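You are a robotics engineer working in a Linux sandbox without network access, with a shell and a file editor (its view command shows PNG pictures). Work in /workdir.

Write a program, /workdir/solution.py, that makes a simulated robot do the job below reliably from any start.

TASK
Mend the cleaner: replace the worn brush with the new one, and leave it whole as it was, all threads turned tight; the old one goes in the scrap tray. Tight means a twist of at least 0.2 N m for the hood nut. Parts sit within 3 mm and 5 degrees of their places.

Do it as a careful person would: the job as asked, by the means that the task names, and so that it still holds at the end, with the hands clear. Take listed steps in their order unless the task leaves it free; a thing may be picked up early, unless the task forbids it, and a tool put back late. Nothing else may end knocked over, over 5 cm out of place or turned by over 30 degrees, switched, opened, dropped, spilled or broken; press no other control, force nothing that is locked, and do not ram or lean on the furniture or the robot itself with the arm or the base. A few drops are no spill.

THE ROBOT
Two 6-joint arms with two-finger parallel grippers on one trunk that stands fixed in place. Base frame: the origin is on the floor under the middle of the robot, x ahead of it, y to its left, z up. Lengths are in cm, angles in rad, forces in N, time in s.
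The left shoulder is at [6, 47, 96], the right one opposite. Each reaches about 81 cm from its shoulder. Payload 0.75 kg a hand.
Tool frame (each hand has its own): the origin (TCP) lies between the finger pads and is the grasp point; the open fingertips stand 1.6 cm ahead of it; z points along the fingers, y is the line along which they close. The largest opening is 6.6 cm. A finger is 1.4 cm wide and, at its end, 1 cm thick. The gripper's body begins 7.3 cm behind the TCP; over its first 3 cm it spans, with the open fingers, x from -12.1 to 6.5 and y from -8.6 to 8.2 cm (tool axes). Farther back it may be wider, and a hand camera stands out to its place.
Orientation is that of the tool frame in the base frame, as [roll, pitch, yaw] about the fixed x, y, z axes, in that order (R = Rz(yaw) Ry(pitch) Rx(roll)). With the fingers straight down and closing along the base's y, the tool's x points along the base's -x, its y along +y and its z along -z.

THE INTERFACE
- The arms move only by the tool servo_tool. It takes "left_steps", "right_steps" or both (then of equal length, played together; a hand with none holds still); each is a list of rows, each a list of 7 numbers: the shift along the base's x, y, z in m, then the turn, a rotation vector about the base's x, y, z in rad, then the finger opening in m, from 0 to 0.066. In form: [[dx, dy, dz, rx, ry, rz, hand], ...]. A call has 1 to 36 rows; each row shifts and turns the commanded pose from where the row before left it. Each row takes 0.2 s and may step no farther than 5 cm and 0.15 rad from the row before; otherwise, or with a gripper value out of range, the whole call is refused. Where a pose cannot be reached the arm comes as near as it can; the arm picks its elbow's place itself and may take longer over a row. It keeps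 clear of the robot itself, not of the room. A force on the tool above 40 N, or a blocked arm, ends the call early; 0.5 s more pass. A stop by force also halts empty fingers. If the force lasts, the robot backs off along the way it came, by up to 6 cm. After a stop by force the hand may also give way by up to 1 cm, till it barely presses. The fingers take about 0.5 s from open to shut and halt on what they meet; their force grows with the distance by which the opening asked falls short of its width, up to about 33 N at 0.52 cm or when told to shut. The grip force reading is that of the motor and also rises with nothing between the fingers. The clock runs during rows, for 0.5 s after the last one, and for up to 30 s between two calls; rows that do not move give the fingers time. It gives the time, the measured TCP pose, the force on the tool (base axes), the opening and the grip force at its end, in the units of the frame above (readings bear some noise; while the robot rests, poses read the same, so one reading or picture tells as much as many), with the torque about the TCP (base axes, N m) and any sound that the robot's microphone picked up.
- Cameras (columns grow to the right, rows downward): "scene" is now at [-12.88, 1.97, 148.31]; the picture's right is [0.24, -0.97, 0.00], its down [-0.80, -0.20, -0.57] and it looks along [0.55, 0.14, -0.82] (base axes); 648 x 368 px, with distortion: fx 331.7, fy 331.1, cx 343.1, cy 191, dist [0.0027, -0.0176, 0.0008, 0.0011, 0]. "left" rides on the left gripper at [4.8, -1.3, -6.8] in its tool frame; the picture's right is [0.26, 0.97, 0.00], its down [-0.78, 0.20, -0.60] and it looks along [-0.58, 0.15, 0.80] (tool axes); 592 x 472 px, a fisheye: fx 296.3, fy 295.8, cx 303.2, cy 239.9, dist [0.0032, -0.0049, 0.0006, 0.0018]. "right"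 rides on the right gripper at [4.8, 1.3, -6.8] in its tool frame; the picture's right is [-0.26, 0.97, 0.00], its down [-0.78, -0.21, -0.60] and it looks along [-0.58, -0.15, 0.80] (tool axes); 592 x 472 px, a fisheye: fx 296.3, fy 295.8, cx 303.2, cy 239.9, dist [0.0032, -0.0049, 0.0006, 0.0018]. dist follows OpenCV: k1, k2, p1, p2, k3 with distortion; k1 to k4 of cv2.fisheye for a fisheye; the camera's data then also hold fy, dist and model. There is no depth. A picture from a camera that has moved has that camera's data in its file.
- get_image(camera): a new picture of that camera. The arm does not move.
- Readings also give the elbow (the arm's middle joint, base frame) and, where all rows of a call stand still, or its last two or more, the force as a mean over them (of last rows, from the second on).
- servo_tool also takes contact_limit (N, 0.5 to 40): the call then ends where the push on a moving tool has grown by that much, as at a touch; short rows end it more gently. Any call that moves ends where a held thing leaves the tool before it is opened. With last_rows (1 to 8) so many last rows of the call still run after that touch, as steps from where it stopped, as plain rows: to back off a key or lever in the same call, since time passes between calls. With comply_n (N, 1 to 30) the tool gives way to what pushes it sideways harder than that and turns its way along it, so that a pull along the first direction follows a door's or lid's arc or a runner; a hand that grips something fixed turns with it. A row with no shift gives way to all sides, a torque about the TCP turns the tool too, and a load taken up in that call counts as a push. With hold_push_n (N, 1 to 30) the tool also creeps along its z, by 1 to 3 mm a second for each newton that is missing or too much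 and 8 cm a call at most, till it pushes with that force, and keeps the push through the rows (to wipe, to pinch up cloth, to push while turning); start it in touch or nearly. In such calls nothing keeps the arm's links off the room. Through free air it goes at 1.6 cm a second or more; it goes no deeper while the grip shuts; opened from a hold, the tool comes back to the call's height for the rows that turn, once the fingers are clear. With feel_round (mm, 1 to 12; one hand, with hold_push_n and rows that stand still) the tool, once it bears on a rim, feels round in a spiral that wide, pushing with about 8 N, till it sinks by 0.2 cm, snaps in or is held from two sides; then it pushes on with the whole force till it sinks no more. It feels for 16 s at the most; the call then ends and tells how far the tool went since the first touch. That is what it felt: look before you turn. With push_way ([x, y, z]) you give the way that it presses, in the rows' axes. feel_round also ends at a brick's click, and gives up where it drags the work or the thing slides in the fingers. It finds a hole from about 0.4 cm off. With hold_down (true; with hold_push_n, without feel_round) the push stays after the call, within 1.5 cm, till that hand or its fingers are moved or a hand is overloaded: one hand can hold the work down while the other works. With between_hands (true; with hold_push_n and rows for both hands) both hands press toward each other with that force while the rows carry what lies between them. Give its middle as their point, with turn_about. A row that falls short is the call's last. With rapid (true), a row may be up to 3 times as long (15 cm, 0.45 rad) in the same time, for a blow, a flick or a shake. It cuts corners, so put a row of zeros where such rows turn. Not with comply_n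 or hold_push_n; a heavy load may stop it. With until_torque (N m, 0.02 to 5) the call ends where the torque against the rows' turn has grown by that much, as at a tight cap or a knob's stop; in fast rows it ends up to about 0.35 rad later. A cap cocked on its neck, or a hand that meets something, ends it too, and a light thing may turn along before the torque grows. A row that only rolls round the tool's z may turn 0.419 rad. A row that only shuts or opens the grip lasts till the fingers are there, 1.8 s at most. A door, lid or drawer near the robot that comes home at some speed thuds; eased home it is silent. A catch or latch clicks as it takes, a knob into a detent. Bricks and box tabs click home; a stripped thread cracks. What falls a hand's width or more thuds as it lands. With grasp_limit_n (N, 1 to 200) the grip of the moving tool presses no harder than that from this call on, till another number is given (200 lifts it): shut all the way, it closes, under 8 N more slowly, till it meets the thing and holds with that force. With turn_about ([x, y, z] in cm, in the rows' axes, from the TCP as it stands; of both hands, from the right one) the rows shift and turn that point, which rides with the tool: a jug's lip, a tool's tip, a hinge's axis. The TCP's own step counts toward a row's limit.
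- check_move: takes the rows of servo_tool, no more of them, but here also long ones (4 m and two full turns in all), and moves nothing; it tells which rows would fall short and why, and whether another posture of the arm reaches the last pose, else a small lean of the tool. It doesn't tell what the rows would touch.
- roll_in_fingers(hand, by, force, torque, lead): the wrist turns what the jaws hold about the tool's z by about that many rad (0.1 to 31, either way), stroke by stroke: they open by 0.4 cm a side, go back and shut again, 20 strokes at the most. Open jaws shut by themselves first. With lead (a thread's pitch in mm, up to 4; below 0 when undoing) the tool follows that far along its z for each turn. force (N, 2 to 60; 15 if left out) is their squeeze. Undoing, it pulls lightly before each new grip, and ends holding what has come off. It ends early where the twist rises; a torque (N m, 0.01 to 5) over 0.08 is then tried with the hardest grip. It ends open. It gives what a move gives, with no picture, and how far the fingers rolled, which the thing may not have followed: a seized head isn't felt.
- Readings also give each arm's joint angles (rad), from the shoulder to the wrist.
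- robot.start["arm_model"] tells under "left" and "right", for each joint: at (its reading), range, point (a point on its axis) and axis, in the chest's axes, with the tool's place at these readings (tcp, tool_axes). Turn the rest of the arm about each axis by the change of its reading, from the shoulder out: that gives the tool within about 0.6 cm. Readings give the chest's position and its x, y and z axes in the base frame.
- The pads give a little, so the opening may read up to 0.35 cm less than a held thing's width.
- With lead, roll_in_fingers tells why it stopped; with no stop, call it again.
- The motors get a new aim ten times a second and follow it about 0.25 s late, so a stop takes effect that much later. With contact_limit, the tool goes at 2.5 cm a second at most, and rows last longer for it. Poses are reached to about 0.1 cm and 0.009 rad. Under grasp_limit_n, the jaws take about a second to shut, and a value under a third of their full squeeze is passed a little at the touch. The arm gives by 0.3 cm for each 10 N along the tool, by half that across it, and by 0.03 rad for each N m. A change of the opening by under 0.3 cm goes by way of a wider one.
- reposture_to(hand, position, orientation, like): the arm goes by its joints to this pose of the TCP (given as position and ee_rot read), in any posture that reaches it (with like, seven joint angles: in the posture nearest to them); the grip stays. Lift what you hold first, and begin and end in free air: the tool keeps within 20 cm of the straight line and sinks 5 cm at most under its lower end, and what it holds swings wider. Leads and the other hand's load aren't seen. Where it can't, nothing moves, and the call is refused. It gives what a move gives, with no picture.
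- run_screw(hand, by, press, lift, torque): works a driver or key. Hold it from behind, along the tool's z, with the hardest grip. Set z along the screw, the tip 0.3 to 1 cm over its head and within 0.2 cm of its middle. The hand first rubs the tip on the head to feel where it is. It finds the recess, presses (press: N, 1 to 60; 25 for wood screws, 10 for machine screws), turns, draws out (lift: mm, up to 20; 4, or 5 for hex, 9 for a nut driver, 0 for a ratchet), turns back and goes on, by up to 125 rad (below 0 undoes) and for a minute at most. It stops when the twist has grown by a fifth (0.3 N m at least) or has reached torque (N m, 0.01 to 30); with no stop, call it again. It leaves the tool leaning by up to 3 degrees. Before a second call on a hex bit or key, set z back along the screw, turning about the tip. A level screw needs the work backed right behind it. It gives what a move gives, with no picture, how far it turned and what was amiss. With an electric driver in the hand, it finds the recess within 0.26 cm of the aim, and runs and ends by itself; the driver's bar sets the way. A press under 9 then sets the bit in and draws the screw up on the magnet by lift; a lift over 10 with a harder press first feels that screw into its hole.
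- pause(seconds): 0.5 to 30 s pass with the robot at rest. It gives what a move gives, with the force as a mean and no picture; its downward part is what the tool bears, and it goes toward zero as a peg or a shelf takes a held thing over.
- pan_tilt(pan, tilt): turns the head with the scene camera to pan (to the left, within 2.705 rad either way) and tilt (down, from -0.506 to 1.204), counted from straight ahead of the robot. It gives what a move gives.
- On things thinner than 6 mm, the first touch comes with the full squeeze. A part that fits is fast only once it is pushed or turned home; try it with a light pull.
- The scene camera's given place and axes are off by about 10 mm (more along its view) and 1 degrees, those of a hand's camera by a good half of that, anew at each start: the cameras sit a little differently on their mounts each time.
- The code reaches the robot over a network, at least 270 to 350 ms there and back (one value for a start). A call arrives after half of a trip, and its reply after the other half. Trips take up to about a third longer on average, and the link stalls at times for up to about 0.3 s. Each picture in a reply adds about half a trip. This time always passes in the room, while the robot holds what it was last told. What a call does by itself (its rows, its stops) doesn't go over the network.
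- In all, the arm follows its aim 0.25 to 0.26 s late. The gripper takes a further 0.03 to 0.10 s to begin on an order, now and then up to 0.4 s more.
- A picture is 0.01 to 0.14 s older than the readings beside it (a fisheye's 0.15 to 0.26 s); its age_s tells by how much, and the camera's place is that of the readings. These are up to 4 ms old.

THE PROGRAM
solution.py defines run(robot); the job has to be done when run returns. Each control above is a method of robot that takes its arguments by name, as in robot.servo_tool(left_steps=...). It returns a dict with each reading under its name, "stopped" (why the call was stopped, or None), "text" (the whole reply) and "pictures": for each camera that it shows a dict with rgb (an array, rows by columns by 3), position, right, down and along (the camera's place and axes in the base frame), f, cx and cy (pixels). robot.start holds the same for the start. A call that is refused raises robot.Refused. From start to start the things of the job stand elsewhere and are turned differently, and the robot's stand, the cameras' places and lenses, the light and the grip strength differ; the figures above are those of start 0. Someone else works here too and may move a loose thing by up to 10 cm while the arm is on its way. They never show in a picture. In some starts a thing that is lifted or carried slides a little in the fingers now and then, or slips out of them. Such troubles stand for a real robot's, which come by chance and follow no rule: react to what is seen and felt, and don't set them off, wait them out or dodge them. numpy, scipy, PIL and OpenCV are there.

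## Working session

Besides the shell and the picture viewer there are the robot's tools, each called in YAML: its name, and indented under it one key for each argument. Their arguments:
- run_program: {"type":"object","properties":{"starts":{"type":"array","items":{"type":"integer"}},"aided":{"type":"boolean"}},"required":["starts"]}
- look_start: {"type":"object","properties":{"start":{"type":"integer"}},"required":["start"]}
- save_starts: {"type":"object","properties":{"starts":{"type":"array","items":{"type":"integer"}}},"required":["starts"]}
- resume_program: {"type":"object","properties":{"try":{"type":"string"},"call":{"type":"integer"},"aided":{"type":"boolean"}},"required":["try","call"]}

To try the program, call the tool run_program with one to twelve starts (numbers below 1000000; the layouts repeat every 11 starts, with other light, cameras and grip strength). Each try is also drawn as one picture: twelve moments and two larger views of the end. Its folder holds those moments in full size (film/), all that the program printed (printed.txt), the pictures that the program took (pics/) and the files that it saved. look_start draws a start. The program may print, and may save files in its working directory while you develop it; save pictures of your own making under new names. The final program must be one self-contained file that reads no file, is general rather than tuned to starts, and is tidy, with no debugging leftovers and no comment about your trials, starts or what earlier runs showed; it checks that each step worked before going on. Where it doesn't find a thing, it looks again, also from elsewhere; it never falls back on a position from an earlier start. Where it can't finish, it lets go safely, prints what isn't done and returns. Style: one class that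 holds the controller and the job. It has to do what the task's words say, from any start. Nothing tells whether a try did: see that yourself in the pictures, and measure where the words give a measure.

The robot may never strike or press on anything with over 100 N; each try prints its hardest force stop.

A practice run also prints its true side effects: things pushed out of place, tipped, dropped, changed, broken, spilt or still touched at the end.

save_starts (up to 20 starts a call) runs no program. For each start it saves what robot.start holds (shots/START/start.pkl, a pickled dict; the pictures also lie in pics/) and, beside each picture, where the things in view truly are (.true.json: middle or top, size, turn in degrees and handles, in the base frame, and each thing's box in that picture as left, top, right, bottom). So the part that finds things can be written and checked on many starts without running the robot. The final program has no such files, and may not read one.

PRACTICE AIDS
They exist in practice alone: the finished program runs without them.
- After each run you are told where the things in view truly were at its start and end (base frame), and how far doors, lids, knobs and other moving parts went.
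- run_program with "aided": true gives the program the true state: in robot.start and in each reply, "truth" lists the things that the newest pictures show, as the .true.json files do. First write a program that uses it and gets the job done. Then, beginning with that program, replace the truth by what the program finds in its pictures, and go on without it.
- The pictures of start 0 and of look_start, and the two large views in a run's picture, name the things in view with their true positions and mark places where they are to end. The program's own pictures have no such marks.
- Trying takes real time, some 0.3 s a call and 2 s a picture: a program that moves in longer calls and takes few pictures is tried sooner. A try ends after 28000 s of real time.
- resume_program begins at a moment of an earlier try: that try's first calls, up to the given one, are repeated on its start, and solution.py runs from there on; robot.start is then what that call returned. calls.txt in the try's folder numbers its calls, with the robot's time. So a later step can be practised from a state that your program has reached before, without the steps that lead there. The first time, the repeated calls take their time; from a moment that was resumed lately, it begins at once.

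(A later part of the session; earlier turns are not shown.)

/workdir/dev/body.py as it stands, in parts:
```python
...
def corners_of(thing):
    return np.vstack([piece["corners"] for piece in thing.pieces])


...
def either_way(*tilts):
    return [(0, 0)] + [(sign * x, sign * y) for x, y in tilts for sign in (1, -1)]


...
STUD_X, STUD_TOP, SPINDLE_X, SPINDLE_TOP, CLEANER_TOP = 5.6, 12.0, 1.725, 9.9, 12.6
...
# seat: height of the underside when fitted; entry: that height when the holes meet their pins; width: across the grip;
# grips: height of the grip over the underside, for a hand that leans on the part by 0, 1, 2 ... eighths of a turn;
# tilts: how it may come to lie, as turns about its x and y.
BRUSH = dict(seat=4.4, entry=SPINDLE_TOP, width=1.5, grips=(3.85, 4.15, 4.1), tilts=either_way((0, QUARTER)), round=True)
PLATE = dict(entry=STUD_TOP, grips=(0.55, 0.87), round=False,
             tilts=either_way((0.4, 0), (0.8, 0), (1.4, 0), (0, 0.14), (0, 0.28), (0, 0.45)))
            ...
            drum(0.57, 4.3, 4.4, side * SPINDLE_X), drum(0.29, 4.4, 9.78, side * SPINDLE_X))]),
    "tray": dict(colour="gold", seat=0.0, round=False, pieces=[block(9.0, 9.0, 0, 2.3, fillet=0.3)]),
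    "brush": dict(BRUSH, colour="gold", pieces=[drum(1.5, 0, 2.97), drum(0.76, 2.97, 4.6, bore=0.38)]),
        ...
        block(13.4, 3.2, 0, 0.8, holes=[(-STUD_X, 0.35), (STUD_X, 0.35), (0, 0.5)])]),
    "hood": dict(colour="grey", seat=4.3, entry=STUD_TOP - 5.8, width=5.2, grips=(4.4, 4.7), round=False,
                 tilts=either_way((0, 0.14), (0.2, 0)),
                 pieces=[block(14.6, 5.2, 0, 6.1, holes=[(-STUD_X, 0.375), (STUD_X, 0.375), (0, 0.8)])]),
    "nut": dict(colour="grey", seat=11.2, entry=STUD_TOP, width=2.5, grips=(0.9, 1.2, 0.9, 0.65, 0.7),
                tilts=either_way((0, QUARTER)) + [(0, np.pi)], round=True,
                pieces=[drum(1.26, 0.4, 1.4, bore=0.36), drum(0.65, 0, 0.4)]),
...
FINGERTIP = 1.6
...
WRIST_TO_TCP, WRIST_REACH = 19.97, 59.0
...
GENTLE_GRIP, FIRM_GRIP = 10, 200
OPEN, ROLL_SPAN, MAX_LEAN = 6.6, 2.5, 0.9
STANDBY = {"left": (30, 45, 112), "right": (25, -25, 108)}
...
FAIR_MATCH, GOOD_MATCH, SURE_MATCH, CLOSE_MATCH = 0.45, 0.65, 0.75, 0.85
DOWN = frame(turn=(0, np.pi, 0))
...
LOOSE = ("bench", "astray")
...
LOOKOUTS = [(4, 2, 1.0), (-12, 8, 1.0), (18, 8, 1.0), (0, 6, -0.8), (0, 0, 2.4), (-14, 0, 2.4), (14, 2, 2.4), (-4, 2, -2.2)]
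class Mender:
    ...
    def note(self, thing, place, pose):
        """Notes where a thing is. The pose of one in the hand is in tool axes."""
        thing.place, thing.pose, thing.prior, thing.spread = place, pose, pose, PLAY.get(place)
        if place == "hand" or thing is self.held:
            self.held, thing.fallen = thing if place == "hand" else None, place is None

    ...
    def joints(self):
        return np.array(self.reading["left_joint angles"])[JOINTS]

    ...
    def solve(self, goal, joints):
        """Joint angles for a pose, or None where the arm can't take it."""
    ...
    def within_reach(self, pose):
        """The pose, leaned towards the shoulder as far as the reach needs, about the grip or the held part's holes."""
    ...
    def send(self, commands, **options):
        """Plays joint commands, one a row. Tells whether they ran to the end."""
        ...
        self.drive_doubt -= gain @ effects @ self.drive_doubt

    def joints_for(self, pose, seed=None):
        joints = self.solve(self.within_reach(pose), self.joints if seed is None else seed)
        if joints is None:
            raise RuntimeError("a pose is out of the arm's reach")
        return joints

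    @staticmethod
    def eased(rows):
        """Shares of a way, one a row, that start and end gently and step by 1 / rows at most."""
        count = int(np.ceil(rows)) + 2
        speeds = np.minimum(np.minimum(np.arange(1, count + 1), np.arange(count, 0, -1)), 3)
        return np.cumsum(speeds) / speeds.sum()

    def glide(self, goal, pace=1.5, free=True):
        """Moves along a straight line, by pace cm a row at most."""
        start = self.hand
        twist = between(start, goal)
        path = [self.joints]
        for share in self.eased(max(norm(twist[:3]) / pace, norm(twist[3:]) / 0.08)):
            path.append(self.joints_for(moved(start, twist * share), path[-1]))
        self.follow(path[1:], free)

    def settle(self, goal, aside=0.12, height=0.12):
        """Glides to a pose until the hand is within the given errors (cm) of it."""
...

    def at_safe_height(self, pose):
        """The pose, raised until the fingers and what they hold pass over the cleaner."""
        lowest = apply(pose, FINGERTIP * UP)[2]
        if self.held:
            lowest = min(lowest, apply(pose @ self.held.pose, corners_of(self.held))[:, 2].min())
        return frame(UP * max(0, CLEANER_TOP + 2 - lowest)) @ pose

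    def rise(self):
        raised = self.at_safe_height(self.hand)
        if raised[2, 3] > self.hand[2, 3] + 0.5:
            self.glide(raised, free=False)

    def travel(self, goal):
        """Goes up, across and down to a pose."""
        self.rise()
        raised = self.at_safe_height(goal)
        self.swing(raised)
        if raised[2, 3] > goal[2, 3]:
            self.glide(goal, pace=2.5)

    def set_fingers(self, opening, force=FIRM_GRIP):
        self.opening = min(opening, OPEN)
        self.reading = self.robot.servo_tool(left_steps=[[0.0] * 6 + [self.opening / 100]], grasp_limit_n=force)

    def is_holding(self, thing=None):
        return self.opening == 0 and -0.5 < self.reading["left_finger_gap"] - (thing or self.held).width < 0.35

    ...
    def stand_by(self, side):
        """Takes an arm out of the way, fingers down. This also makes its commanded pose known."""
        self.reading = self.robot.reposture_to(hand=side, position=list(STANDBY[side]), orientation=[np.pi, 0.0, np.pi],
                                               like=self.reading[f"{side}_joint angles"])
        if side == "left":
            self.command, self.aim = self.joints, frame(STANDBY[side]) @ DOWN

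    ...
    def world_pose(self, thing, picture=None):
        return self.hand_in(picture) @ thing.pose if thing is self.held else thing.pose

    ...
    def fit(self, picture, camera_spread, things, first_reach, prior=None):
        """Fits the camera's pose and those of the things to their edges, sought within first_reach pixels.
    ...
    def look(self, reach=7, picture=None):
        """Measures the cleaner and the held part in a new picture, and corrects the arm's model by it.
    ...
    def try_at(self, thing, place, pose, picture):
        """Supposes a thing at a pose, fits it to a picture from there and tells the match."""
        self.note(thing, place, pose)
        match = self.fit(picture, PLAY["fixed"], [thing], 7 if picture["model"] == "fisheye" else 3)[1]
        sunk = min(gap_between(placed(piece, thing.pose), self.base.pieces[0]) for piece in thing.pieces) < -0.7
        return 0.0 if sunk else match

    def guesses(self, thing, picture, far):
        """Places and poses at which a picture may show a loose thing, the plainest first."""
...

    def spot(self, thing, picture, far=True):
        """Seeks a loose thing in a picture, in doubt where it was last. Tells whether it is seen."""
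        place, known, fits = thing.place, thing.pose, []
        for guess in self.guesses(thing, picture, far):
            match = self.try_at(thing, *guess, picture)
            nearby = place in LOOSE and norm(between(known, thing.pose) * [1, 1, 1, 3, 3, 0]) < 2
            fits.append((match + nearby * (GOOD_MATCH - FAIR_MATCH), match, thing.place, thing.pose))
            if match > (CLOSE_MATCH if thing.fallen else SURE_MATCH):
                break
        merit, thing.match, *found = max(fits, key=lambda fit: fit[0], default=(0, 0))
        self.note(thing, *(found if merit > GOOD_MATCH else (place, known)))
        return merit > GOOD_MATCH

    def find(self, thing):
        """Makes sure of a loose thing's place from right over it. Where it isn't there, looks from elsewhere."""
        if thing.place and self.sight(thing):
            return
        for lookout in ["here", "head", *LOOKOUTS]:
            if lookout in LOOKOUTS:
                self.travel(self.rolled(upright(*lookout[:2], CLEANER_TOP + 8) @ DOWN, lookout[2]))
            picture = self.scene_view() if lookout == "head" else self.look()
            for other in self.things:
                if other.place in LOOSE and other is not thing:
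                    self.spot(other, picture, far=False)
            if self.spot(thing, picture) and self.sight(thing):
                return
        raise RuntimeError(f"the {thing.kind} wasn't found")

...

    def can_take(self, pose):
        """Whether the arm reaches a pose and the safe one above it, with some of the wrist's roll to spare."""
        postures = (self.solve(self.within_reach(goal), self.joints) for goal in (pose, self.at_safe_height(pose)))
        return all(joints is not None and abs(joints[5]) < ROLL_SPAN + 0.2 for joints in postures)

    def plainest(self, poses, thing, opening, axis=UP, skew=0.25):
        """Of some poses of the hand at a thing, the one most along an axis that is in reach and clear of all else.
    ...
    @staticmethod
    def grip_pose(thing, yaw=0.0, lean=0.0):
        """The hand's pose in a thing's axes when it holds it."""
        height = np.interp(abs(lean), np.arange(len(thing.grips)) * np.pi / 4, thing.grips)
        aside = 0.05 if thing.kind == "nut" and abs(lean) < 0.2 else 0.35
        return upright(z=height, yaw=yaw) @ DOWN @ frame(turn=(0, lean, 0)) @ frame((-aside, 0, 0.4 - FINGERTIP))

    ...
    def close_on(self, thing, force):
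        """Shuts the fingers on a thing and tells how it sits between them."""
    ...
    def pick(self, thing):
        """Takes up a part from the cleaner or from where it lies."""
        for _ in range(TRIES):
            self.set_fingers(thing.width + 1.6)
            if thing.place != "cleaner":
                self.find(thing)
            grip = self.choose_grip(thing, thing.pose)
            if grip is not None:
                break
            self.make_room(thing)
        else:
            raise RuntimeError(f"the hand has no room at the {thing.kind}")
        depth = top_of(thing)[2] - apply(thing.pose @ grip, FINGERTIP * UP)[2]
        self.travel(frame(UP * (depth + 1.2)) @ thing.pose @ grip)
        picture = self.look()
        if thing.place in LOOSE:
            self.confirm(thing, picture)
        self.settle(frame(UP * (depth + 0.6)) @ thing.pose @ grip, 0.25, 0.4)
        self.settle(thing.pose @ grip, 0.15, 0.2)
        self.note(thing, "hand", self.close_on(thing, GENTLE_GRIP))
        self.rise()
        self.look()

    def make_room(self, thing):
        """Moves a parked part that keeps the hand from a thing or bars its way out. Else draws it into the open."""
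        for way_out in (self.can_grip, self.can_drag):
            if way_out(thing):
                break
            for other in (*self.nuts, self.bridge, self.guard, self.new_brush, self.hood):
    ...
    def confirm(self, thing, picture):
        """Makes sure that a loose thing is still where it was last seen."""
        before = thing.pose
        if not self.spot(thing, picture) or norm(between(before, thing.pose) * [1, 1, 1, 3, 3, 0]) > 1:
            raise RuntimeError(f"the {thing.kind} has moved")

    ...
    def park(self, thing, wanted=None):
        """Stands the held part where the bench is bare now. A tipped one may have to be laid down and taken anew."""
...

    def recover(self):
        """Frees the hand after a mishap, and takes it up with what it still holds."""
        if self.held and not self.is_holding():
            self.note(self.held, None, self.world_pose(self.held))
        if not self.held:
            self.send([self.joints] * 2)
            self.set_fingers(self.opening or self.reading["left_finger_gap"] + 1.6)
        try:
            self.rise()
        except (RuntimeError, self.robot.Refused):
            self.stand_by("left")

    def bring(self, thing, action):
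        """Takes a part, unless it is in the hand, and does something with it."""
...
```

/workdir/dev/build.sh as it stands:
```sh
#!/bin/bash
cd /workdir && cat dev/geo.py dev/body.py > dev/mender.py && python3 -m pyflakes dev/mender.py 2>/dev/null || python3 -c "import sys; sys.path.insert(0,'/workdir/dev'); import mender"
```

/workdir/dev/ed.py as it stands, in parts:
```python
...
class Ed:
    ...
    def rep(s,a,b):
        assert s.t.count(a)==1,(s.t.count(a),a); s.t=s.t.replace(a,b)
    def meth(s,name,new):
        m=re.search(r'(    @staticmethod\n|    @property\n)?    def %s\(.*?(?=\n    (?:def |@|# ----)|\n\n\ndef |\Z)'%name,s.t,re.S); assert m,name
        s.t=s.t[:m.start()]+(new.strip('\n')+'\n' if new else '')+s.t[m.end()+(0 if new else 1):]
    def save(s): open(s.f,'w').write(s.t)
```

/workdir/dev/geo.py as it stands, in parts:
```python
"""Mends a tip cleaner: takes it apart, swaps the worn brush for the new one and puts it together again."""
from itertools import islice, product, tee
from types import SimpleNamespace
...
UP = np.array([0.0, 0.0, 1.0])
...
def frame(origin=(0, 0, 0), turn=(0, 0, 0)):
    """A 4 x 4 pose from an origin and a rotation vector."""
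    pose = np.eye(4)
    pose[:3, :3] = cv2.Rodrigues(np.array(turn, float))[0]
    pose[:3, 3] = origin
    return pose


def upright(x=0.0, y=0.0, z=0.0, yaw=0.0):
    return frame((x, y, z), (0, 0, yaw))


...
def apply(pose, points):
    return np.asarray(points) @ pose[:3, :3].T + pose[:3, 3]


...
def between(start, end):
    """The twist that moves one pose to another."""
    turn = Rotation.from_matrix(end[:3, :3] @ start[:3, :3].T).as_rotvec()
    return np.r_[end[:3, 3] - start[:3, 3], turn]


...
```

```bash
cd /workdir; cp dev/body.py dev/body_v5.py; cat dev/ed.py; cat > /tmp/e1.py <<'EOF'
import sys; sys.path.insert(0,'/workdir/dev')
from ed import Ed
e=Ed()
e.meth('can_take','''    def can_take(self, pose):
        """Whether the arm reaches from a little under a pose up to the safe height, with its wrist well bent."""
        goals = (frame(-1.2 * UP) @ pose, self.at_safe_height(pose))
        postures = (self.solve(self.within_reach(goal), self.joints) for goal in goals)
        return all(joints is not None and joints[4] > LEAST_BEND and abs(joints[5]) < ROLL_SPAN + 0.2 for joints in postures)
''')
e.rep("OPEN, ROLL_SPAN, MAX_LEAN = 6.6, 2.5, 0.9","OPEN, ROLL_SPAN, LEAST_BEND, MAX_LEAN = 6.6, 2.5, 0.3, 0.9")
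e.rep('like=self.reading[f"{side}_joint angles"])','like=self.robot.start[f"{side}_joint angles"])')
e.meth('recover','''    def recover(self):
        """Frees the hand after a mishap, and takes it up with what it still holds."""
        if self.held and not self.is_holding():
            self.note(self.held, None, self.world_pose(self.held))
        if not self.held:
            self.send([self.joints] * 2)
            self.set_fingers(self.opening or self.reading["left_finger_gap"] + 1.6)
        with suppress(RuntimeError, self.robot.Refused):
            self.rise()
            if self.joints[4] > LEAST_BEND / 2:
                return
        self.stand_by("left")
''')
e.meth('at_safe_height','''    def at_safe_height(self, pose):
        """The pose, raised until the fingers and what they hold pass over the cleaner, even if the hand swings upright."""
        points = np.array([FINGERTIP * UP, *(apply(self.held.pose, corners_of(self.held)) if self.held else [])])
        hanging = apply(pose, -WRIST_TO_TCP * UP)[2] - WRIST_TO_TCP - points[:, 2].max()
        return frame(UP * max(0, CLEANER_TOP + 2 - min(hanging, *apply(pose, points)[:, 2]))) @ pose
''')
e.rep("# grips: height of the grip over the underside, for a hand that leans on the part by 0, 1, 2 ... eighths of a turn;",
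      "# grips: the grip's height over the underside and how far the fingertips reach past it, for a hand that leans on\n# the part by 0, 1, 2 ... eighths of a turn;")
e.rep("grips=(3.85, 4.15, 4.1), tilts","grips=[(3.85, 0.4), (4.15, 0.85), (4.1, 0.85)],\n             tilts")
e.rep("grips=(0.55, 0.87)","grips=[(0.55, 0.4), (0.87, 0.4)]")
e.rep("grips=(4.4, 4.7)","grips=[(4.4, 0.4), (4.7, 0.4)]")
e.rep("grips=(0.9, 1.2, 0.9, 0.65, 0.7),","\n                grips=[(0.9, 0.4), (1.2, 0.8), (0.9, 0.8), (0.5, 0.7), (0.7, 0.4)],")
e.rep("width=2.5, \n","width=2.5,\n")
e.meth('grip_pose','''    @staticmethod
    def grip_pose(thing, yaw=0.0, lean=0.0):
        """The hand's pose in a thing's axes when it holds it."""
        leans = np.arange(len(thing.grips)) * np.pi / 4
        height, depth = (np.interp(abs(lean), leans, column) for column in zip(*thing.grips))
        aside = 0.05 if thing.kind == "nut" and abs(lean) < 0.2 else 0.35
        return upright(z=height, yaw=yaw) @ DOWN @ frame(turn=(0, lean, 0)) @ frame((-aside, 0, depth - FINGERTIP))
''')
e.meth('spot','''    def spot(self, thing, picture, far=True):
        """Seeks a loose thing in a picture, in doubt where it was last. Tells whether it is seen."""
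        place, known, fits = thing.place, thing.pose, []
        for guess in self.guesses(thing, picture, far):
            match = self.try_at(thing, *guess, picture)
            nearby = place in LOOSE and norm(between(known, thing.pose) * [1, 1, 1, 3, 3, 0]) < 2
            if match > (FAIR_MATCH if nearby else GOOD_MATCH):
                fits.append((match + nearby * (0.03 if thing.fallen else 0.2), match, thing.place, thing.pose))
            if match > (CLOSE_MATCH if thing.fallen else SURE_MATCH):
                break
        _, thing.match, *found = max(fits, key=lambda fit: fit[0], default=(0, 0, place, known))
        self.note(thing, *found)
        return bool(fits)
''')
e.rep('''            if lookout in LOOKOUTS:
                self.travel(''','''            if lookout in LOOKOUTS:
                thing.fallen = True
                self.travel(''')
e.rep('''"tray": dict(colour="gold", seat=0.0, round=False, pieces''','''"tray": dict(colour="gold", seat=0.0, entry=0.0, round=False, tilts=either_way(),
                 pieces''')
e.rep('''            self.confirm(thing, picture)
        self.settle(frame(UP * (depth + 0.6)) @ thing.pose @ grip, 0.25, 0.4)
        self.settle(thing.pose @ grip, 0.15, 0.2)
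        self.note(thing, "hand", self.close_on(thing, GENTLE_GRIP))
        self.rise()
        self.look()
''','''            self.confirm(thing, picture)
        had_fallen, thing.fallen = thing.fallen, True
        self.settle(frame(UP * (depth + 0.6)) @ thing.pose @ grip, 0.25, 0.4)
        self.settle(thing.pose @ grip, 0.15, 0.2)
        self.note(thing, "hand", self.close_on(thing, GENTLE_GRIP))
        self.rise()
        self.look()
        if had_fallen and thing.match < (FAIR_MATCH + GOOD_MATCH) / 2:
            self.park(thing)
            thing.fallen = True
            raise RuntimeError(f"the {thing.kind} didn't look right in the fingers")
''')
e.save()
g=Ed('/workdir/dev/geo.py'); g.rep("from itertools import","from contextlib import suppress\nfrom itertools import"); g.save()
EOF
python3 /tmp/e1.py && dev/build.sh; grep -n "def grip_pose" -B3 dev/body.py; cat dev/x_lie.py; cat dev/off.py; cat dev/t_spot.py; ls runs | tail -30
```

```text
import re
class Ed:
    def __init__(s,f='/workdir/dev/body.py'): s.f=f; s.t=open(f).read()
    def rep(s,a,b):
        assert s.t.count(a)==1,(s.t.count(a),a); s.t=s.t.replace(a,b)
    def meth(s,name,new):
        m=re.search(r'(    @staticmethod\n|    @property\n)?    def %s\(.*?(?=\n    (?:def |@|# ----)|\n\n\ndef |\Z)'%name,s.t,re.S); assert m,name
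        s.t=s.t[:m.start()]+(new.strip('\n')+'\n' if new else '')+s.t[m.end()+(0 if new else 1):]
    def save(s): open(s.f,'w').write(s.t)
830-        return max(cramped, key=lambda option: option[0], default=(0, None))[1]
831-
832-    @staticmethod
833:    def grip_pose(thing, yaw=0.0, lean=0.0):
from dbg import *
def leaned_pick(m,t,rng):
    def grip(_,thing,pose):
        gs=[pose@m.grip_pose(thing,yaw,l) for yaw in m.turns(thing) for l in (-.8,.8)]
        for i in rng.permutation(len(gs)):
            if m.plainest([gs[i]],thing,thing.width+1.6,skew=.1) is not None: return inv(pose)@gs[i]
        return Mender.choose_grip(m,thing,pose)
    Dbg.choose_grip=grip
    try: m.persist(m.pick,t)
    finally: del Dbg.choose_grip
def lay(m,t,rng,height):
    places=list(islice(m.parking_places(t),0,600,20))
    for i in rng.permutation(len(places)):
        ps=[places[i]@upright(yaw=y)@resting(t,(0,q)) for y in rng.uniform(0,2*np.pi,6) for q in (QUARTER,-QUARTER)]
        for p in ps:
            if -14<p[1,3]<12 and m.plainest([m.hand_for(p)],t,t.width+1.6) is not None:
                g=frame(UP*height)@m.hand_for(p)
                m.travel(frame(UP*3)@g); m.look(); m.settle(g,.2,.3); m.say('RELEASE',t.kind,xyz(m.world_pose(t)))
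                m.set_fingers(t.width+1.6); m.note(t,None,m.world_pose(t)); m.rise(); return True
def go(m):
    steps=m.steps(); m.persist(*steps[0][1:]); m.persist(*steps[1][1:])
    rng=np.random.default_rng(int(abs(m.mount[0,3]*1e6)))
    for name,h in (('brush',.4),('nut',.4),('nut',7),('brush',5)):
        t={'nut':m.nuts[0],'brush':m.new_brush}[name]
        m.say('== scenario',name,h)
        try:
            leaned_pick(m,t,rng)
            if not lay(m,t,rng,h): m.say('SCEN none',name); m.persist(m.park,t); continue
        except RuntimeError as e:
            m.say('SCEN setup failed',e); m.persist(m.recover)
        try:
            n=m.robot.calls; m.persist(m.bring,t,m.park); m.say('SCEN ok',name,m.robot.calls-n); print('scen ok',name,m.robot.calls-n)
        except RuntimeError as e:
            m.say('SCEN FAIL',name,e); print('scen FAIL',name,e); m.persist(m.recover)
            if m.held: break
    m.persist(m.withdraw)
import sys,pickle,glob; sys.path.insert(0,'/workdir/dev')
from mender import *
from dbg import overlay,xyz
def load(f,cls=Mender):
    d=pickle.load(open(f,'rb')); m=cls.__new__(cls); pic=d.pop('pic'); pic['rgb']=cv2.imdecode(d.pop('png'),1); pic['tone']=np.sqrt(pic['rgb'].astype(np.float32)/255+.01)
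    th=[SimpleNamespace(**{**t,**PARTS[t['kind']]}) for t in d['things']]; held=[t for t,h in zip(th,d['held']) if h]
    m.__dict__.update(d); m.things=th; m.held=held[0] if held else None
    m.base,m.hood,m.guard,m.bridge=th[:4]; m.nuts=th[4:6]; m.brushes=th[6:8]; m.new_brush,m.tray=th[8:10]
    for t in th:
        if not hasattr(t,'prior'): t.prior=t.pose
        if not hasattr(t,'fallen'): t.fallen=False
    m.worn_brush=next((t for t in th if t.kind=='worn brush'),None)
    pic.setdefault('cast',np.zeros(3,np.float32))
    if not hasattr(m,'casts'): m.casts={'left':pic['cast'],'scene':pic['cast']}
    if not hasattr(m,'foreign'): m.foreign=np.zeros(len(BENCH),bool)
    return m,pic
import os; os.environ['OMP_NUM_THREADS']='1'
import sys,time
from off import *
np.set_printoptions(precision=2,suppress=True,linewidth=200)
V=int(os.environ.get('V',1))
class M(Mender):
    def try_at(s,thing,place,pose,pic):
        a=xyz(pose); r=super().try_at(thing,place,pose,pic); (r>.55 or V>1) and not Q and print('   try',place,a,'->',xyz(thing.pose,1),'m=%.2f'%r); return r
    def search(s,*a,**k):
        t=time.process_time(); r=super().search(*a,**k); V>1 and print('   search',len(r),'%.1fs'%(time.process_time()-t)); return r
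def go(run,call,idx,out,fallen=True):
    m,pic=load(f'/workdir/runs/{run}/ov/{call:04d}.pkl',M)
    t=m.things[idx]
    if fallen: t.place=None; t.fallen=True; m.held=None
    t0=time.process_time()
    if pic['model']=='fisheye': m.look(picture=pic)
    else: m.fit_cleaner(pic, spread(1.2, 1.2, 1.2, 0.015, 0.015, 0.015), 3)
    global Q; Q=True
    for o in m.things:
        if o.place in LOOSE and o is not t: m.spot(o,pic,False)
    Q=False
    r=m.spot(t,pic)
    cv2.imwrite(out.replace('.jpg','c.png'),np.nan_to_num(m.colours(pic,t)[t.colour]*255,nan=100))
    print(run,call,t.kind,r,t.place,xyz(t.pose,1),'m=%.2f'%t.match,'cleaner m=%.2f'%pic['match'],'%.1fs'%(time.process_time()-t0))
    if r:
        t0=time.process_time(); g=m.choose_grip(t,t.pose)
        print('  grip',None if g is None else (xyz(t.pose@g@DOWN), 'room %.2f'%m.room(t.pose@g,t.width+1.6,m.obstacles(t))),'%.1fs'%(time.process_time()-t0))
    overlay(m,pic,out); return m,pic,t
if __name__=='__main__':
    for i,a in enumerate(sys.argv[1:]):
        r,c,k=a.split(':'); go(r,int(c),int(k),f'/tmp/o{i}.jpg')
030_start145
030_start146
030_start147
030_start148
030_start149
030_start159
036_start142
036_start150
036_start151
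036_start152
036_start153
036_start154
036_start155
036_start156
036_start157
036_start158
036_start160
036_start161
037_start142
037_start150
037_start151
037_start152
037_start153
037_start154
037_start155
037_start157
037_start158
037_start160
037_start161
037_start162
```

run_program:
  starts: [142,150,151,152,153,154,155,157,158,160,161,162]
  aided: true

```text
start 142: the program ran to its end; ended at 749 s after 269 calls; force stops 0; side effects: none; picture: runs/038_start142/film.png
truly, at the start (base frame, cm): new brush middle [56.3, 38.2, 76.3], turned 62.0 degrees; brush hood middle [55.5, 15.2, 81.3], turned -135.0 degrees; splash guard middle [55.5, 15.2, 84.8], turned -135.0 degrees; hood nut middle [59.5, 19.2, 85.9], turned -135.0 degrees; hood nut middle [51.5, 11.2, 85.9], turned -135.0 degrees; scrap top [44.3, 6.0, 74.6], turned -162.0 degrees; scrap tray middle [44.3, 6.0, 75.5], turned -162.0 degrees; leaflet middle [74.1, -4.8, 87.3], turned -144.0 degrees
truly, at the end (base frame, cm): new brush middle [54.8, 34.3, 76.3], turned 152.0 degrees; brush hood middle [55.5, 15.2, 81.3], turned -135.0 degrees; splash guard middle [55.5, 15.2, 84.8], turned -135.0 degrees; hood nut middle [59.5, 19.2, 85.9], turned -135.0 degrees; hood nut middle [58.4, 37.7, 74.7], turned -17.0 degrees; scrap top [44.3, 6.0, 74.6], turned -162.0 degrees
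scen ok brush 23
scen ok nut 21
mishap the fingers missed the brush
scen ok brush 39
calls 269 t 748.6 real 928 cpu 117

start 150: the program ran to its end; ended at 914 s after 330 calls; force stops 0; side effects: none; picture: runs/038_start150/film.png
truly, at the start (base frame, cm): new brush middle [50.6, 28.8, 76.3], turned 52.0 degrees; brush hood middle [55.5, 15.2, 81.3], turned -135.0 degrees; splash guard middle [55.5, 15.2, 84.8], turned -135.0 degrees; hood nut middle [59.5, 19.2, 85.9], turned -135.0 degrees; hood nut middle [51.5, 11.2, 85.9], turned -135.0 degrees; scrap top [42.2, 9.4, 74.6], turned -134.0 degrees; scrap tray middle [42.2, 9.4, 75.5], turned -134.0 degrees
truly, at the end (base frame, cm): new brush middle [49.2, 20.7, 75.4], turned -89.0 degrees; brush hood middle [55.5, 15.2, 81.3], turned -135.0 degrees; splash guard middle [55.5, 15.2, 84.8], turned -135.0 degrees; hood nut middle [59.5, 19.2, 85.9], turned -135.0 degrees; hood nut middle [42.2, -1.3, 74.7], turned 48.0 degrees; scrap top [42.2, 9.4, 74.6], turned -134.0 degrees
mishap the fingers missed the brush
scen ok nut 23
mishap the fingers missed the brush
mishap the fingers missed the brush
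mishap the fingers missed the brush
mishap the fingers missed the brush
scen FAIL brush the fingers missed the brush
calls 330 t 913.4 real 1046 cpu 168

start 151: the program ran to its end; ended at 1310 s after 473 calls; force stops 0; side effects: none; picture: runs/038_start151/film.png
truly, at the start (base frame, cm): new brush middle [38.0, 9.5, 76.3], turned -131.0 degrees; brush hood middle [52.0, 11.7, 81.3], turned -135.0 degrees; splash guard middle [52.0, 11.7, 84.8], turned -135.0 degrees; hood nut middle [55.9, 15.6, 85.9], turned -135.0 degrees; hood nut middle [48.0, 7.7, 85.9], turned -135.0 degrees; scrap top [52.9, -0.6, 74.4], turned 110.0 degrees; scrap tray middle [52.9, -0.6, 75.2], turned 110.0 degrees; leaflet middle [71.1, -11.3, 87.3], turned -131.0 degrees
truly, at the end (base frame, cm): new brush middle [35.0, 7.7, 75.4], turned -90.0 degrees; brush hood middle [52.0, 11.7, 81.3], turned -135.0 degrees; splash guard middle [52.0, 11.7, 84.8], turned -135.0 degrees; hood nut middle [55.9, 15.6, 85.9], turned -135.0 degrees; hood nut middle [38.1, 10.4, 74.7], turned -79.0 degrees; scrap top [52.9, -0.6, 74.4], turned 110.0 degrees
mishap the fingers missed the brush
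mishap the fingers missed the brush
mishap the fingers missed the brush
mishap the fingers missed the brush
scen FAIL brush the brush has moved
mishap the nut has moved
scen ok nut 45
mishap the fingers missed the brush
mishap the fingers missed the brush
mishap the brush has moved
mishap the fingers missed the brush
mishap the fingers missed the brush
mishap the fingers missed the brush
mishap the fingers missed the brush
mishap the fingers missed the brush
scen FAIL brush the fingers missed the brush
calls 473 t 1310.2 real 1313 cpu 256

start 152: the program ran to its end; ended at 786 s after 278 calls; force stops 0; side effects: none; picture: runs/038_start152/film.png
truly, at the start (base frame, cm): new brush middle [59.3, 38.0, 76.3], turned -85.0 degrees; brush hood middle [52.0, 18.7, 81.3], turned -135.0 degrees; splash guard middle [52.0, 18.7, 84.8], turned -135.0 degrees; hood nut middle [55.9, 22.7, 85.9], turned -135.0 degrees; hood nut middle [48.0, 14.8, 85.9], turned -135.0 degrees; scrap top [34.3, 11.0, 74.4], turned -135.0 degrees; scrap tray middle [34.3, 11.0, 75.2], turned -135.0 degrees
truly, at the end (base frame, cm): new brush middle [53.5, 32.6, 76.3], turned -31.0 degrees; brush hood middle [52.0, 18.7, 81.3], turned -135.0 degrees; splash guard middle [52.0, 18.7, 84.8], turned -135.0 degrees; hood nut middle [55.9, 22.7, 85.9], turned -135.0 degrees; hood nut middle [61.9, 39.9, 74.7], turned 107.0 degrees; scrap top [34.3, 11.0, 74.4], turned -135.0 degrees
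scen ok brush 21
scen ok nut 25
scen ok nut 21
mishap the fingers missed the brush
scen ok brush 21
calls 278 t 785.7 real 955 cpu 142

start 153: the program ran to its end; ended at 625 s after 225 calls; force stops 0; side effects: none; picture: runs/038_start153/film.png
truly, at the start (base frame, cm): new brush middle [56.2, 38.2, 76.3], turned 62.0 degrees; brush hood middle [55.5, 15.2, 81.3], turned -135.0 degrees; splash guard middle [55.5, 15.2, 84.8], turned -135.0 degrees; hood nut middle [59.5, 19.2, 85.9], turned -135.0 degrees; hood nut middle [51.5, 11.3, 85.9], turned -135.0 degrees; scrap top [44.3, 6.0, 74.6], turned -162.0 degrees; scrap tray middle [44.3, 6.0, 75.5], turned -162.0 degrees
truly, at the end (base frame, cm): new brush middle [54.7, 34.5, 76.3], turned -170.0 degrees; brush hood middle [55.5, 15.2, 81.3], turned -135.0 degrees; splash guard middle [55.5, 15.2, 84.8], turned -135.0 degrees; hood nut middle [59.5, 19.2, 85.9], turned -135.0 degrees; hood nut middle [59.0, 38.5, 74.7], turned -88.0 degrees; scrap top [44.3, 6.0, 74.6], turned -162.0 degrees
scen ok nut 41
calls 225 t 624.9 real 838 cpu 111

start 154: the program ran to its end; ended at 889 s after 306 calls; force stops 0; side effects: none; picture: runs/038_start154/film.png
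truly, at the start (base frame, cm): new brush middle [52.4, 38.8, 76.3], turned 24.0 degrees; brush hood middle [52.0, 18.7, 81.3], turned -135.0 degrees; splash guard middle [52.0, 18.7, 84.8], turned -135.0 degrees; hood nut middle [55.9, 22.7, 85.9], turned -135.0 degrees; hood nut middle [48.0, 14.8, 85.9], turned -135.0 degrees; scrap top [34.3, 11.0, 74.4], turned -135.0 degrees; scrap tray middle [34.3, 11.0, 75.2], turned -135.0 degrees; leaflet middle [69.9, 2.6, 87.3], turned -142.0 degrees
truly, at the end (base frame, cm): new brush middle [50.7, 35.7, 76.3], turned -67.0 degrees; brush hood middle [52.0, 18.7, 81.3], turned -135.0 degrees; splash guard middle [52.0, 18.7, 84.8], turned -135.0 degrees; hood nut middle [55.9, 22.7, 85.9], turned -135.0 degrees; hood nut middle [54.9, 39.9, 74.7], turned 33.0 degrees; scrap top [34.3, 11.0, 74.4], turned -135.0 degrees
mishap the fingers missed the brush
scen ok brush 42
scen ok nut 21
scen ok nut 24
scen ok brush 43
calls 306 t 888.7 real 1003 cpu 142

start 155: the program ran to its end; ended at 1378 s after 465 calls; force stops 0; side effects: none; picture: runs/038_start155/film.png
truly, at the start (base frame, cm): new brush middle [42.3, 15.6, 76.3], turned 54.0 degrees; brush hood middle [52.0, 11.7, 81.3], turned -135.0 degrees; splash guard middle [52.0, 11.7, 84.8], turned -135.0 degrees; hood nut middle [55.9, 15.6, 85.9], turned -135.0 degrees; hood nut middle [48.0, 7.7, 85.9], turned -135.0 degrees; scrap top [34.3, 3.9, 74.4], turned -135.0 degrees; scrap tray middle [34.3, 3.9, 75.2], turned -135.0 degrees
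truly, at the end (base frame, cm): new brush middle [65.8, 35.0, 75.5], turned 25.0 degrees; brush hood middle [52.0, 11.7, 81.3], turned -135.0 degrees; splash guard middle [52.0, 11.7, 84.8], turned -135.0 degrees; hood nut middle [55.9, 15.6, 85.9], turned -135.0 degrees; hood nut middle [56.7, 33.0, 74.7], turned 133.0 degrees; scrap top [34.3, 3.9, 74.4], turned -135.0 degrees; scrap tray middle [34.3, 3.9, 75.2], turned -135.0 degrees
mishap the fingers missed the brush
mishap the fingers missed the brush
mishap the hand has no room at the brush
mishap the fingers missed the brush
mishap the fingers missed the brush
mishap the fingers missed the brush
mishap the brush has moved
scen FAIL brush the brush has moved
scen ok nut 23
mishap the fingers missed the brush
mishap the fingers missed the brush
mishap the fingers missed the brush
mishap the fingers missed the brush
mishap the fingers missed the brush
mishap the brush has moved
mishap the fingers missed the brush
mishap the fingers missed the brush
scen FAIL brush the fingers missed the brush
calls 465 t 1377.8 real 1446 cpu 270

start 157: the program ran to its end; ended at 1042 s after 340 calls; force stops 0; side effects: none; picture: runs/038_start157/film.png
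truly, at the start (base frame, cm): new brush middle [48.3, 27.8, 76.3], turned -99.0 degrees; brush hood middle [52.0, 18.7, 81.3], turned -135.0 degrees; splash guard middle [52.0, 18.7, 84.8], turned -135.0 degrees; hood nut middle [55.9, 22.7, 85.9], turned -135.0 degrees; hood nut middle [48.0, 14.8, 85.9], turned -135.0 degrees; scrap top [41.5, 9.4, 74.8], turned 154.0 degrees; scrap tray middle [41.5, 9.3, 75.6], turned 154.0 degrees
truly, at the end (base frame, cm): new brush middle [51.6, 34.9, 75.4], turned 35.0 degrees; brush hood middle [52.0, 18.7, 81.3], turned -135.0 degrees; splash guard middle [52.0, 18.7, 84.8], turned -135.0 degrees; hood nut middle [55.9, 22.7, 85.9], turned -135.0 degrees; hood nut middle [62.1, 45.3, 74.7], turned 146.0 degrees; scrap top [41.5, 9.4, 74.8], turned 154.0 degrees
mishap the fingers missed the brush
mishap the fingers missed the brush
mishap the brush has moved
mishap the fingers missed the brush
scen FAIL brush the brush has moved
scen ok nut 21
scen ok nut 21
mishap the fingers missed the brush
mishap the fingers missed the brush
mishap the fingers missed the brush
mishap the fingers missed the brush
scen FAIL brush the fingers missed the brush
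calls 340 t 1041.7 real 1194 cpu 194

start 158: the program ran to its end; ended at 813 s after 280 calls; force stops 0; side effects: bu nut1 is still touched; picture: runs/038_start158/film.png
truly, at the start (base frame, cm): new brush middle [41.1, 14.0, 76.3], turned 1.0 degrees; brush hood middle [52.0, 11.7, 81.3], turned -135.0 degrees; splash guard middle [52.0, 11.7, 84.8], turned -135.0 degrees; hood nut middle [55.9, 15.6, 85.9], turned -135.0 degrees; hood nut middle [48.0, 7.7, 85.9], turned -135.0 degrees; scrap top [34.3, 3.9, 74.4], turned -135.0 degrees; scrap tray middle [34.3, 3.9, 75.2], turned -135.0 degrees
truly, at the end (base frame, cm): new brush middle [51.4, 27.3, 75.4], turned -97.0 degrees; brush hood middle [52.0, 11.7, 81.3], turned -135.0 degrees; splash guard middle [52.0, 11.7, 84.8], turned -135.0 degrees; hood nut middle [55.9, 15.6, 85.9], turned -135.0 degrees; hood nut middle [38.3, 14.2, 95.8], turned -3.0 degrees; scrap top [34.3, 3.9, 74.4], turned -135.0 degrees; scrap tray middle [34.3, 3.9, 75.2], turned -135.0 degrees
mishap the fingers missed the brush
mishap the fingers missed the brush
mishap the fingers missed the brush
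mishap the fingers missed the brush
scen FAIL brush the fingers missed the brush
scen ok nut 21
mishap the hand has no room to put the nut down
mishap the hand has no room to put the nut down
mishap the hand has no room to put the nut down
mishap the hand has no room to put the nut down
scen FAIL nut the hand has no room to put the nut down
mishap the hand has no room to put the nut down
mishap the hand has no room to put the nut down
mishap the hand has no room to put the nut down
mishap the hand has no room to put the nut down
FAILED at step 1 RuntimeError(RuntimeError('the hand has no room to put the nut down'))
calls 280 t 747.9 real 1056 cpu 210

start 160: the program ran to its end; ended at 302 s after 142 calls; force stops 0; side effects: none; picture: runs/038_start160/film.png
truly, at the start (base frame, cm): new brush middle [53.6, 38.5, 76.3], turned 60.0 degrees; brush hood middle [48.4, 22.3, 81.3], turned -135.0 degrees; splash guard middle [48.4, 22.3, 84.8], turned -135.0 degrees; hood nut middle [52.4, 26.3, 85.9], turned -135.0 degrees; hood nut middle [44.5, 18.3, 85.9], turned -135.0 degrees; scrap top [30.8, 14.5, 74.4], turned -135.0 degrees; scrap tray middle [30.8, 14.5, 75.2], turned -135.0 degrees; leaflet middle [64.3, 4.1, 87.3], turned -125.0 degrees
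truly, at the end (base frame, cm): fitted brush middle [49.6, 23.5, 80.7], turned -135.0 degrees; new brush middle [53.6, 38.5, 76.3], turned 60.0 degrees; bearing bridge middle [48.4, 22.3, 83.7], turned -135.0 degrees; brush hood middle [48.4, 22.3, 81.3], turned -135.0 degrees; splash guard middle [48.4, 22.3, 84.8], turned -135.0 degrees; hood nut middle [52.4, 26.3, 85.9], turned -135.0 degrees; hood nut middle [53.7, 10.7, 74.7], turned -6.0 degrees; scrap top [30.8, 14.5, 74.4], turned -135.0 degrees; scrap tray middle [30.8, 14.5, 75.2], turned -135.0 degrees; leaflet middle [64.3, 4.1, 87.3], turned -125.0 degrees; hold-down bar middle [69.6, 43.5, 74.6], turned -46.0 degrees; hold-down bar middle [73.2, 47.1, 74.6], turned -45.0 degrees
mishap the fingers missed the nut
mishap the fingers missed the nut
mishap the fingers missed the nut
mishap the fingers missed the nut
FAILED at step 1 RuntimeError(RuntimeError('the fingers missed the nut'))
calls 142 t 301.8 real 326 cpu 26

start 161: the program ran to its end; ended at 953 s after 327 calls; force stops 0; side effects: none; picture: runs/038_start161/film.png
truly, at the start (base frame, cm): new brush middle [50.5, 28.9, 76.3], turned 52.0 degrees; brush hood middle [55.5, 15.2, 81.3], turned -135.0 degrees; splash guard middle [55.5, 15.2, 84.8], turned -135.0 degrees; hood nut middle [59.5, 19.2, 85.9], turned -135.0 degrees; hood nut middle [51.5, 11.3, 85.9], turned -135.0 degrees; scrap top [42.2, 9.4, 74.6], turned -134.0 degrees; scrap tray middle [42.2, 9.5, 75.5], turned -134.0 degrees
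truly, at the end (base frame, cm): 
mishap the brush has moved
mishap the fingers missed the brush
mishap the brush has moved
mishap the brush has moved
scen FAIL brush the brush has moved
mishap the nut has moved
scen ok nut 31
mishap the brush has moved
mishap the brush has moved
mishap the fingers missed the brush
mishap the fingers missed the brush
scen ok brush 48
calls 327 t 952.9 real 1141 cpu 170

start 162: the program ran to its end; ended at 1018 s after 373 calls; force stops 0; side effects: none; picture: runs/038_start162/film.png
truly, at the start (base frame, cm): new brush middle [38.0, 9.5, 76.3], turned -131.0 degrees; brush hood middle [52.0, 11.7, 81.3], turned -135.0 degrees; splash guard middle [52.0, 11.7, 84.8], turned -135.0 degrees; hood nut middle [55.9, 15.6, 85.9], turned -135.0 degrees; hood nut middle [48.0, 7.7, 85.9], turned -135.0 degrees; scrap top [52.9, -0.6, 74.4], turned 110.0 degrees; scrap tray middle [52.9, -0.6, 75.2], turned 110.0 degrees; leaflet middle [71.1, -11.3, 87.3], turned -131.0 degrees
truly, at the end (base frame, cm): new brush middle [37.8, 9.4, 75.5], turned -76.0 degrees; brush hood middle [52.0, 11.7, 81.3], turned -135.0 degrees; splash guard middle [52.0, 11.7, 84.8], turned -135.0 degrees; hood nut middle [55.9, 15.6, 85.9], turned -135.0 degrees; hood nut middle [39.2, 4.2, 74.7], turned -163.0 degrees; scrap top [52.9, -0.6, 74.4], turned 110.0 degrees
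mishap the fingers missed the brush
mishap the fingers missed the brush
mishap the fingers missed the brush
mishap the fingers missed the brush
scen ok brush 79
mishap the fingers missed the brush
mishap the fingers missed the brush
mishap the fingers missed the brush
mishap the fingers missed the brush
mishap the brush has moved
scen FAIL brush the fingers missed the brush
calls 373 t 1017.9 real 1216 cpu 192
```

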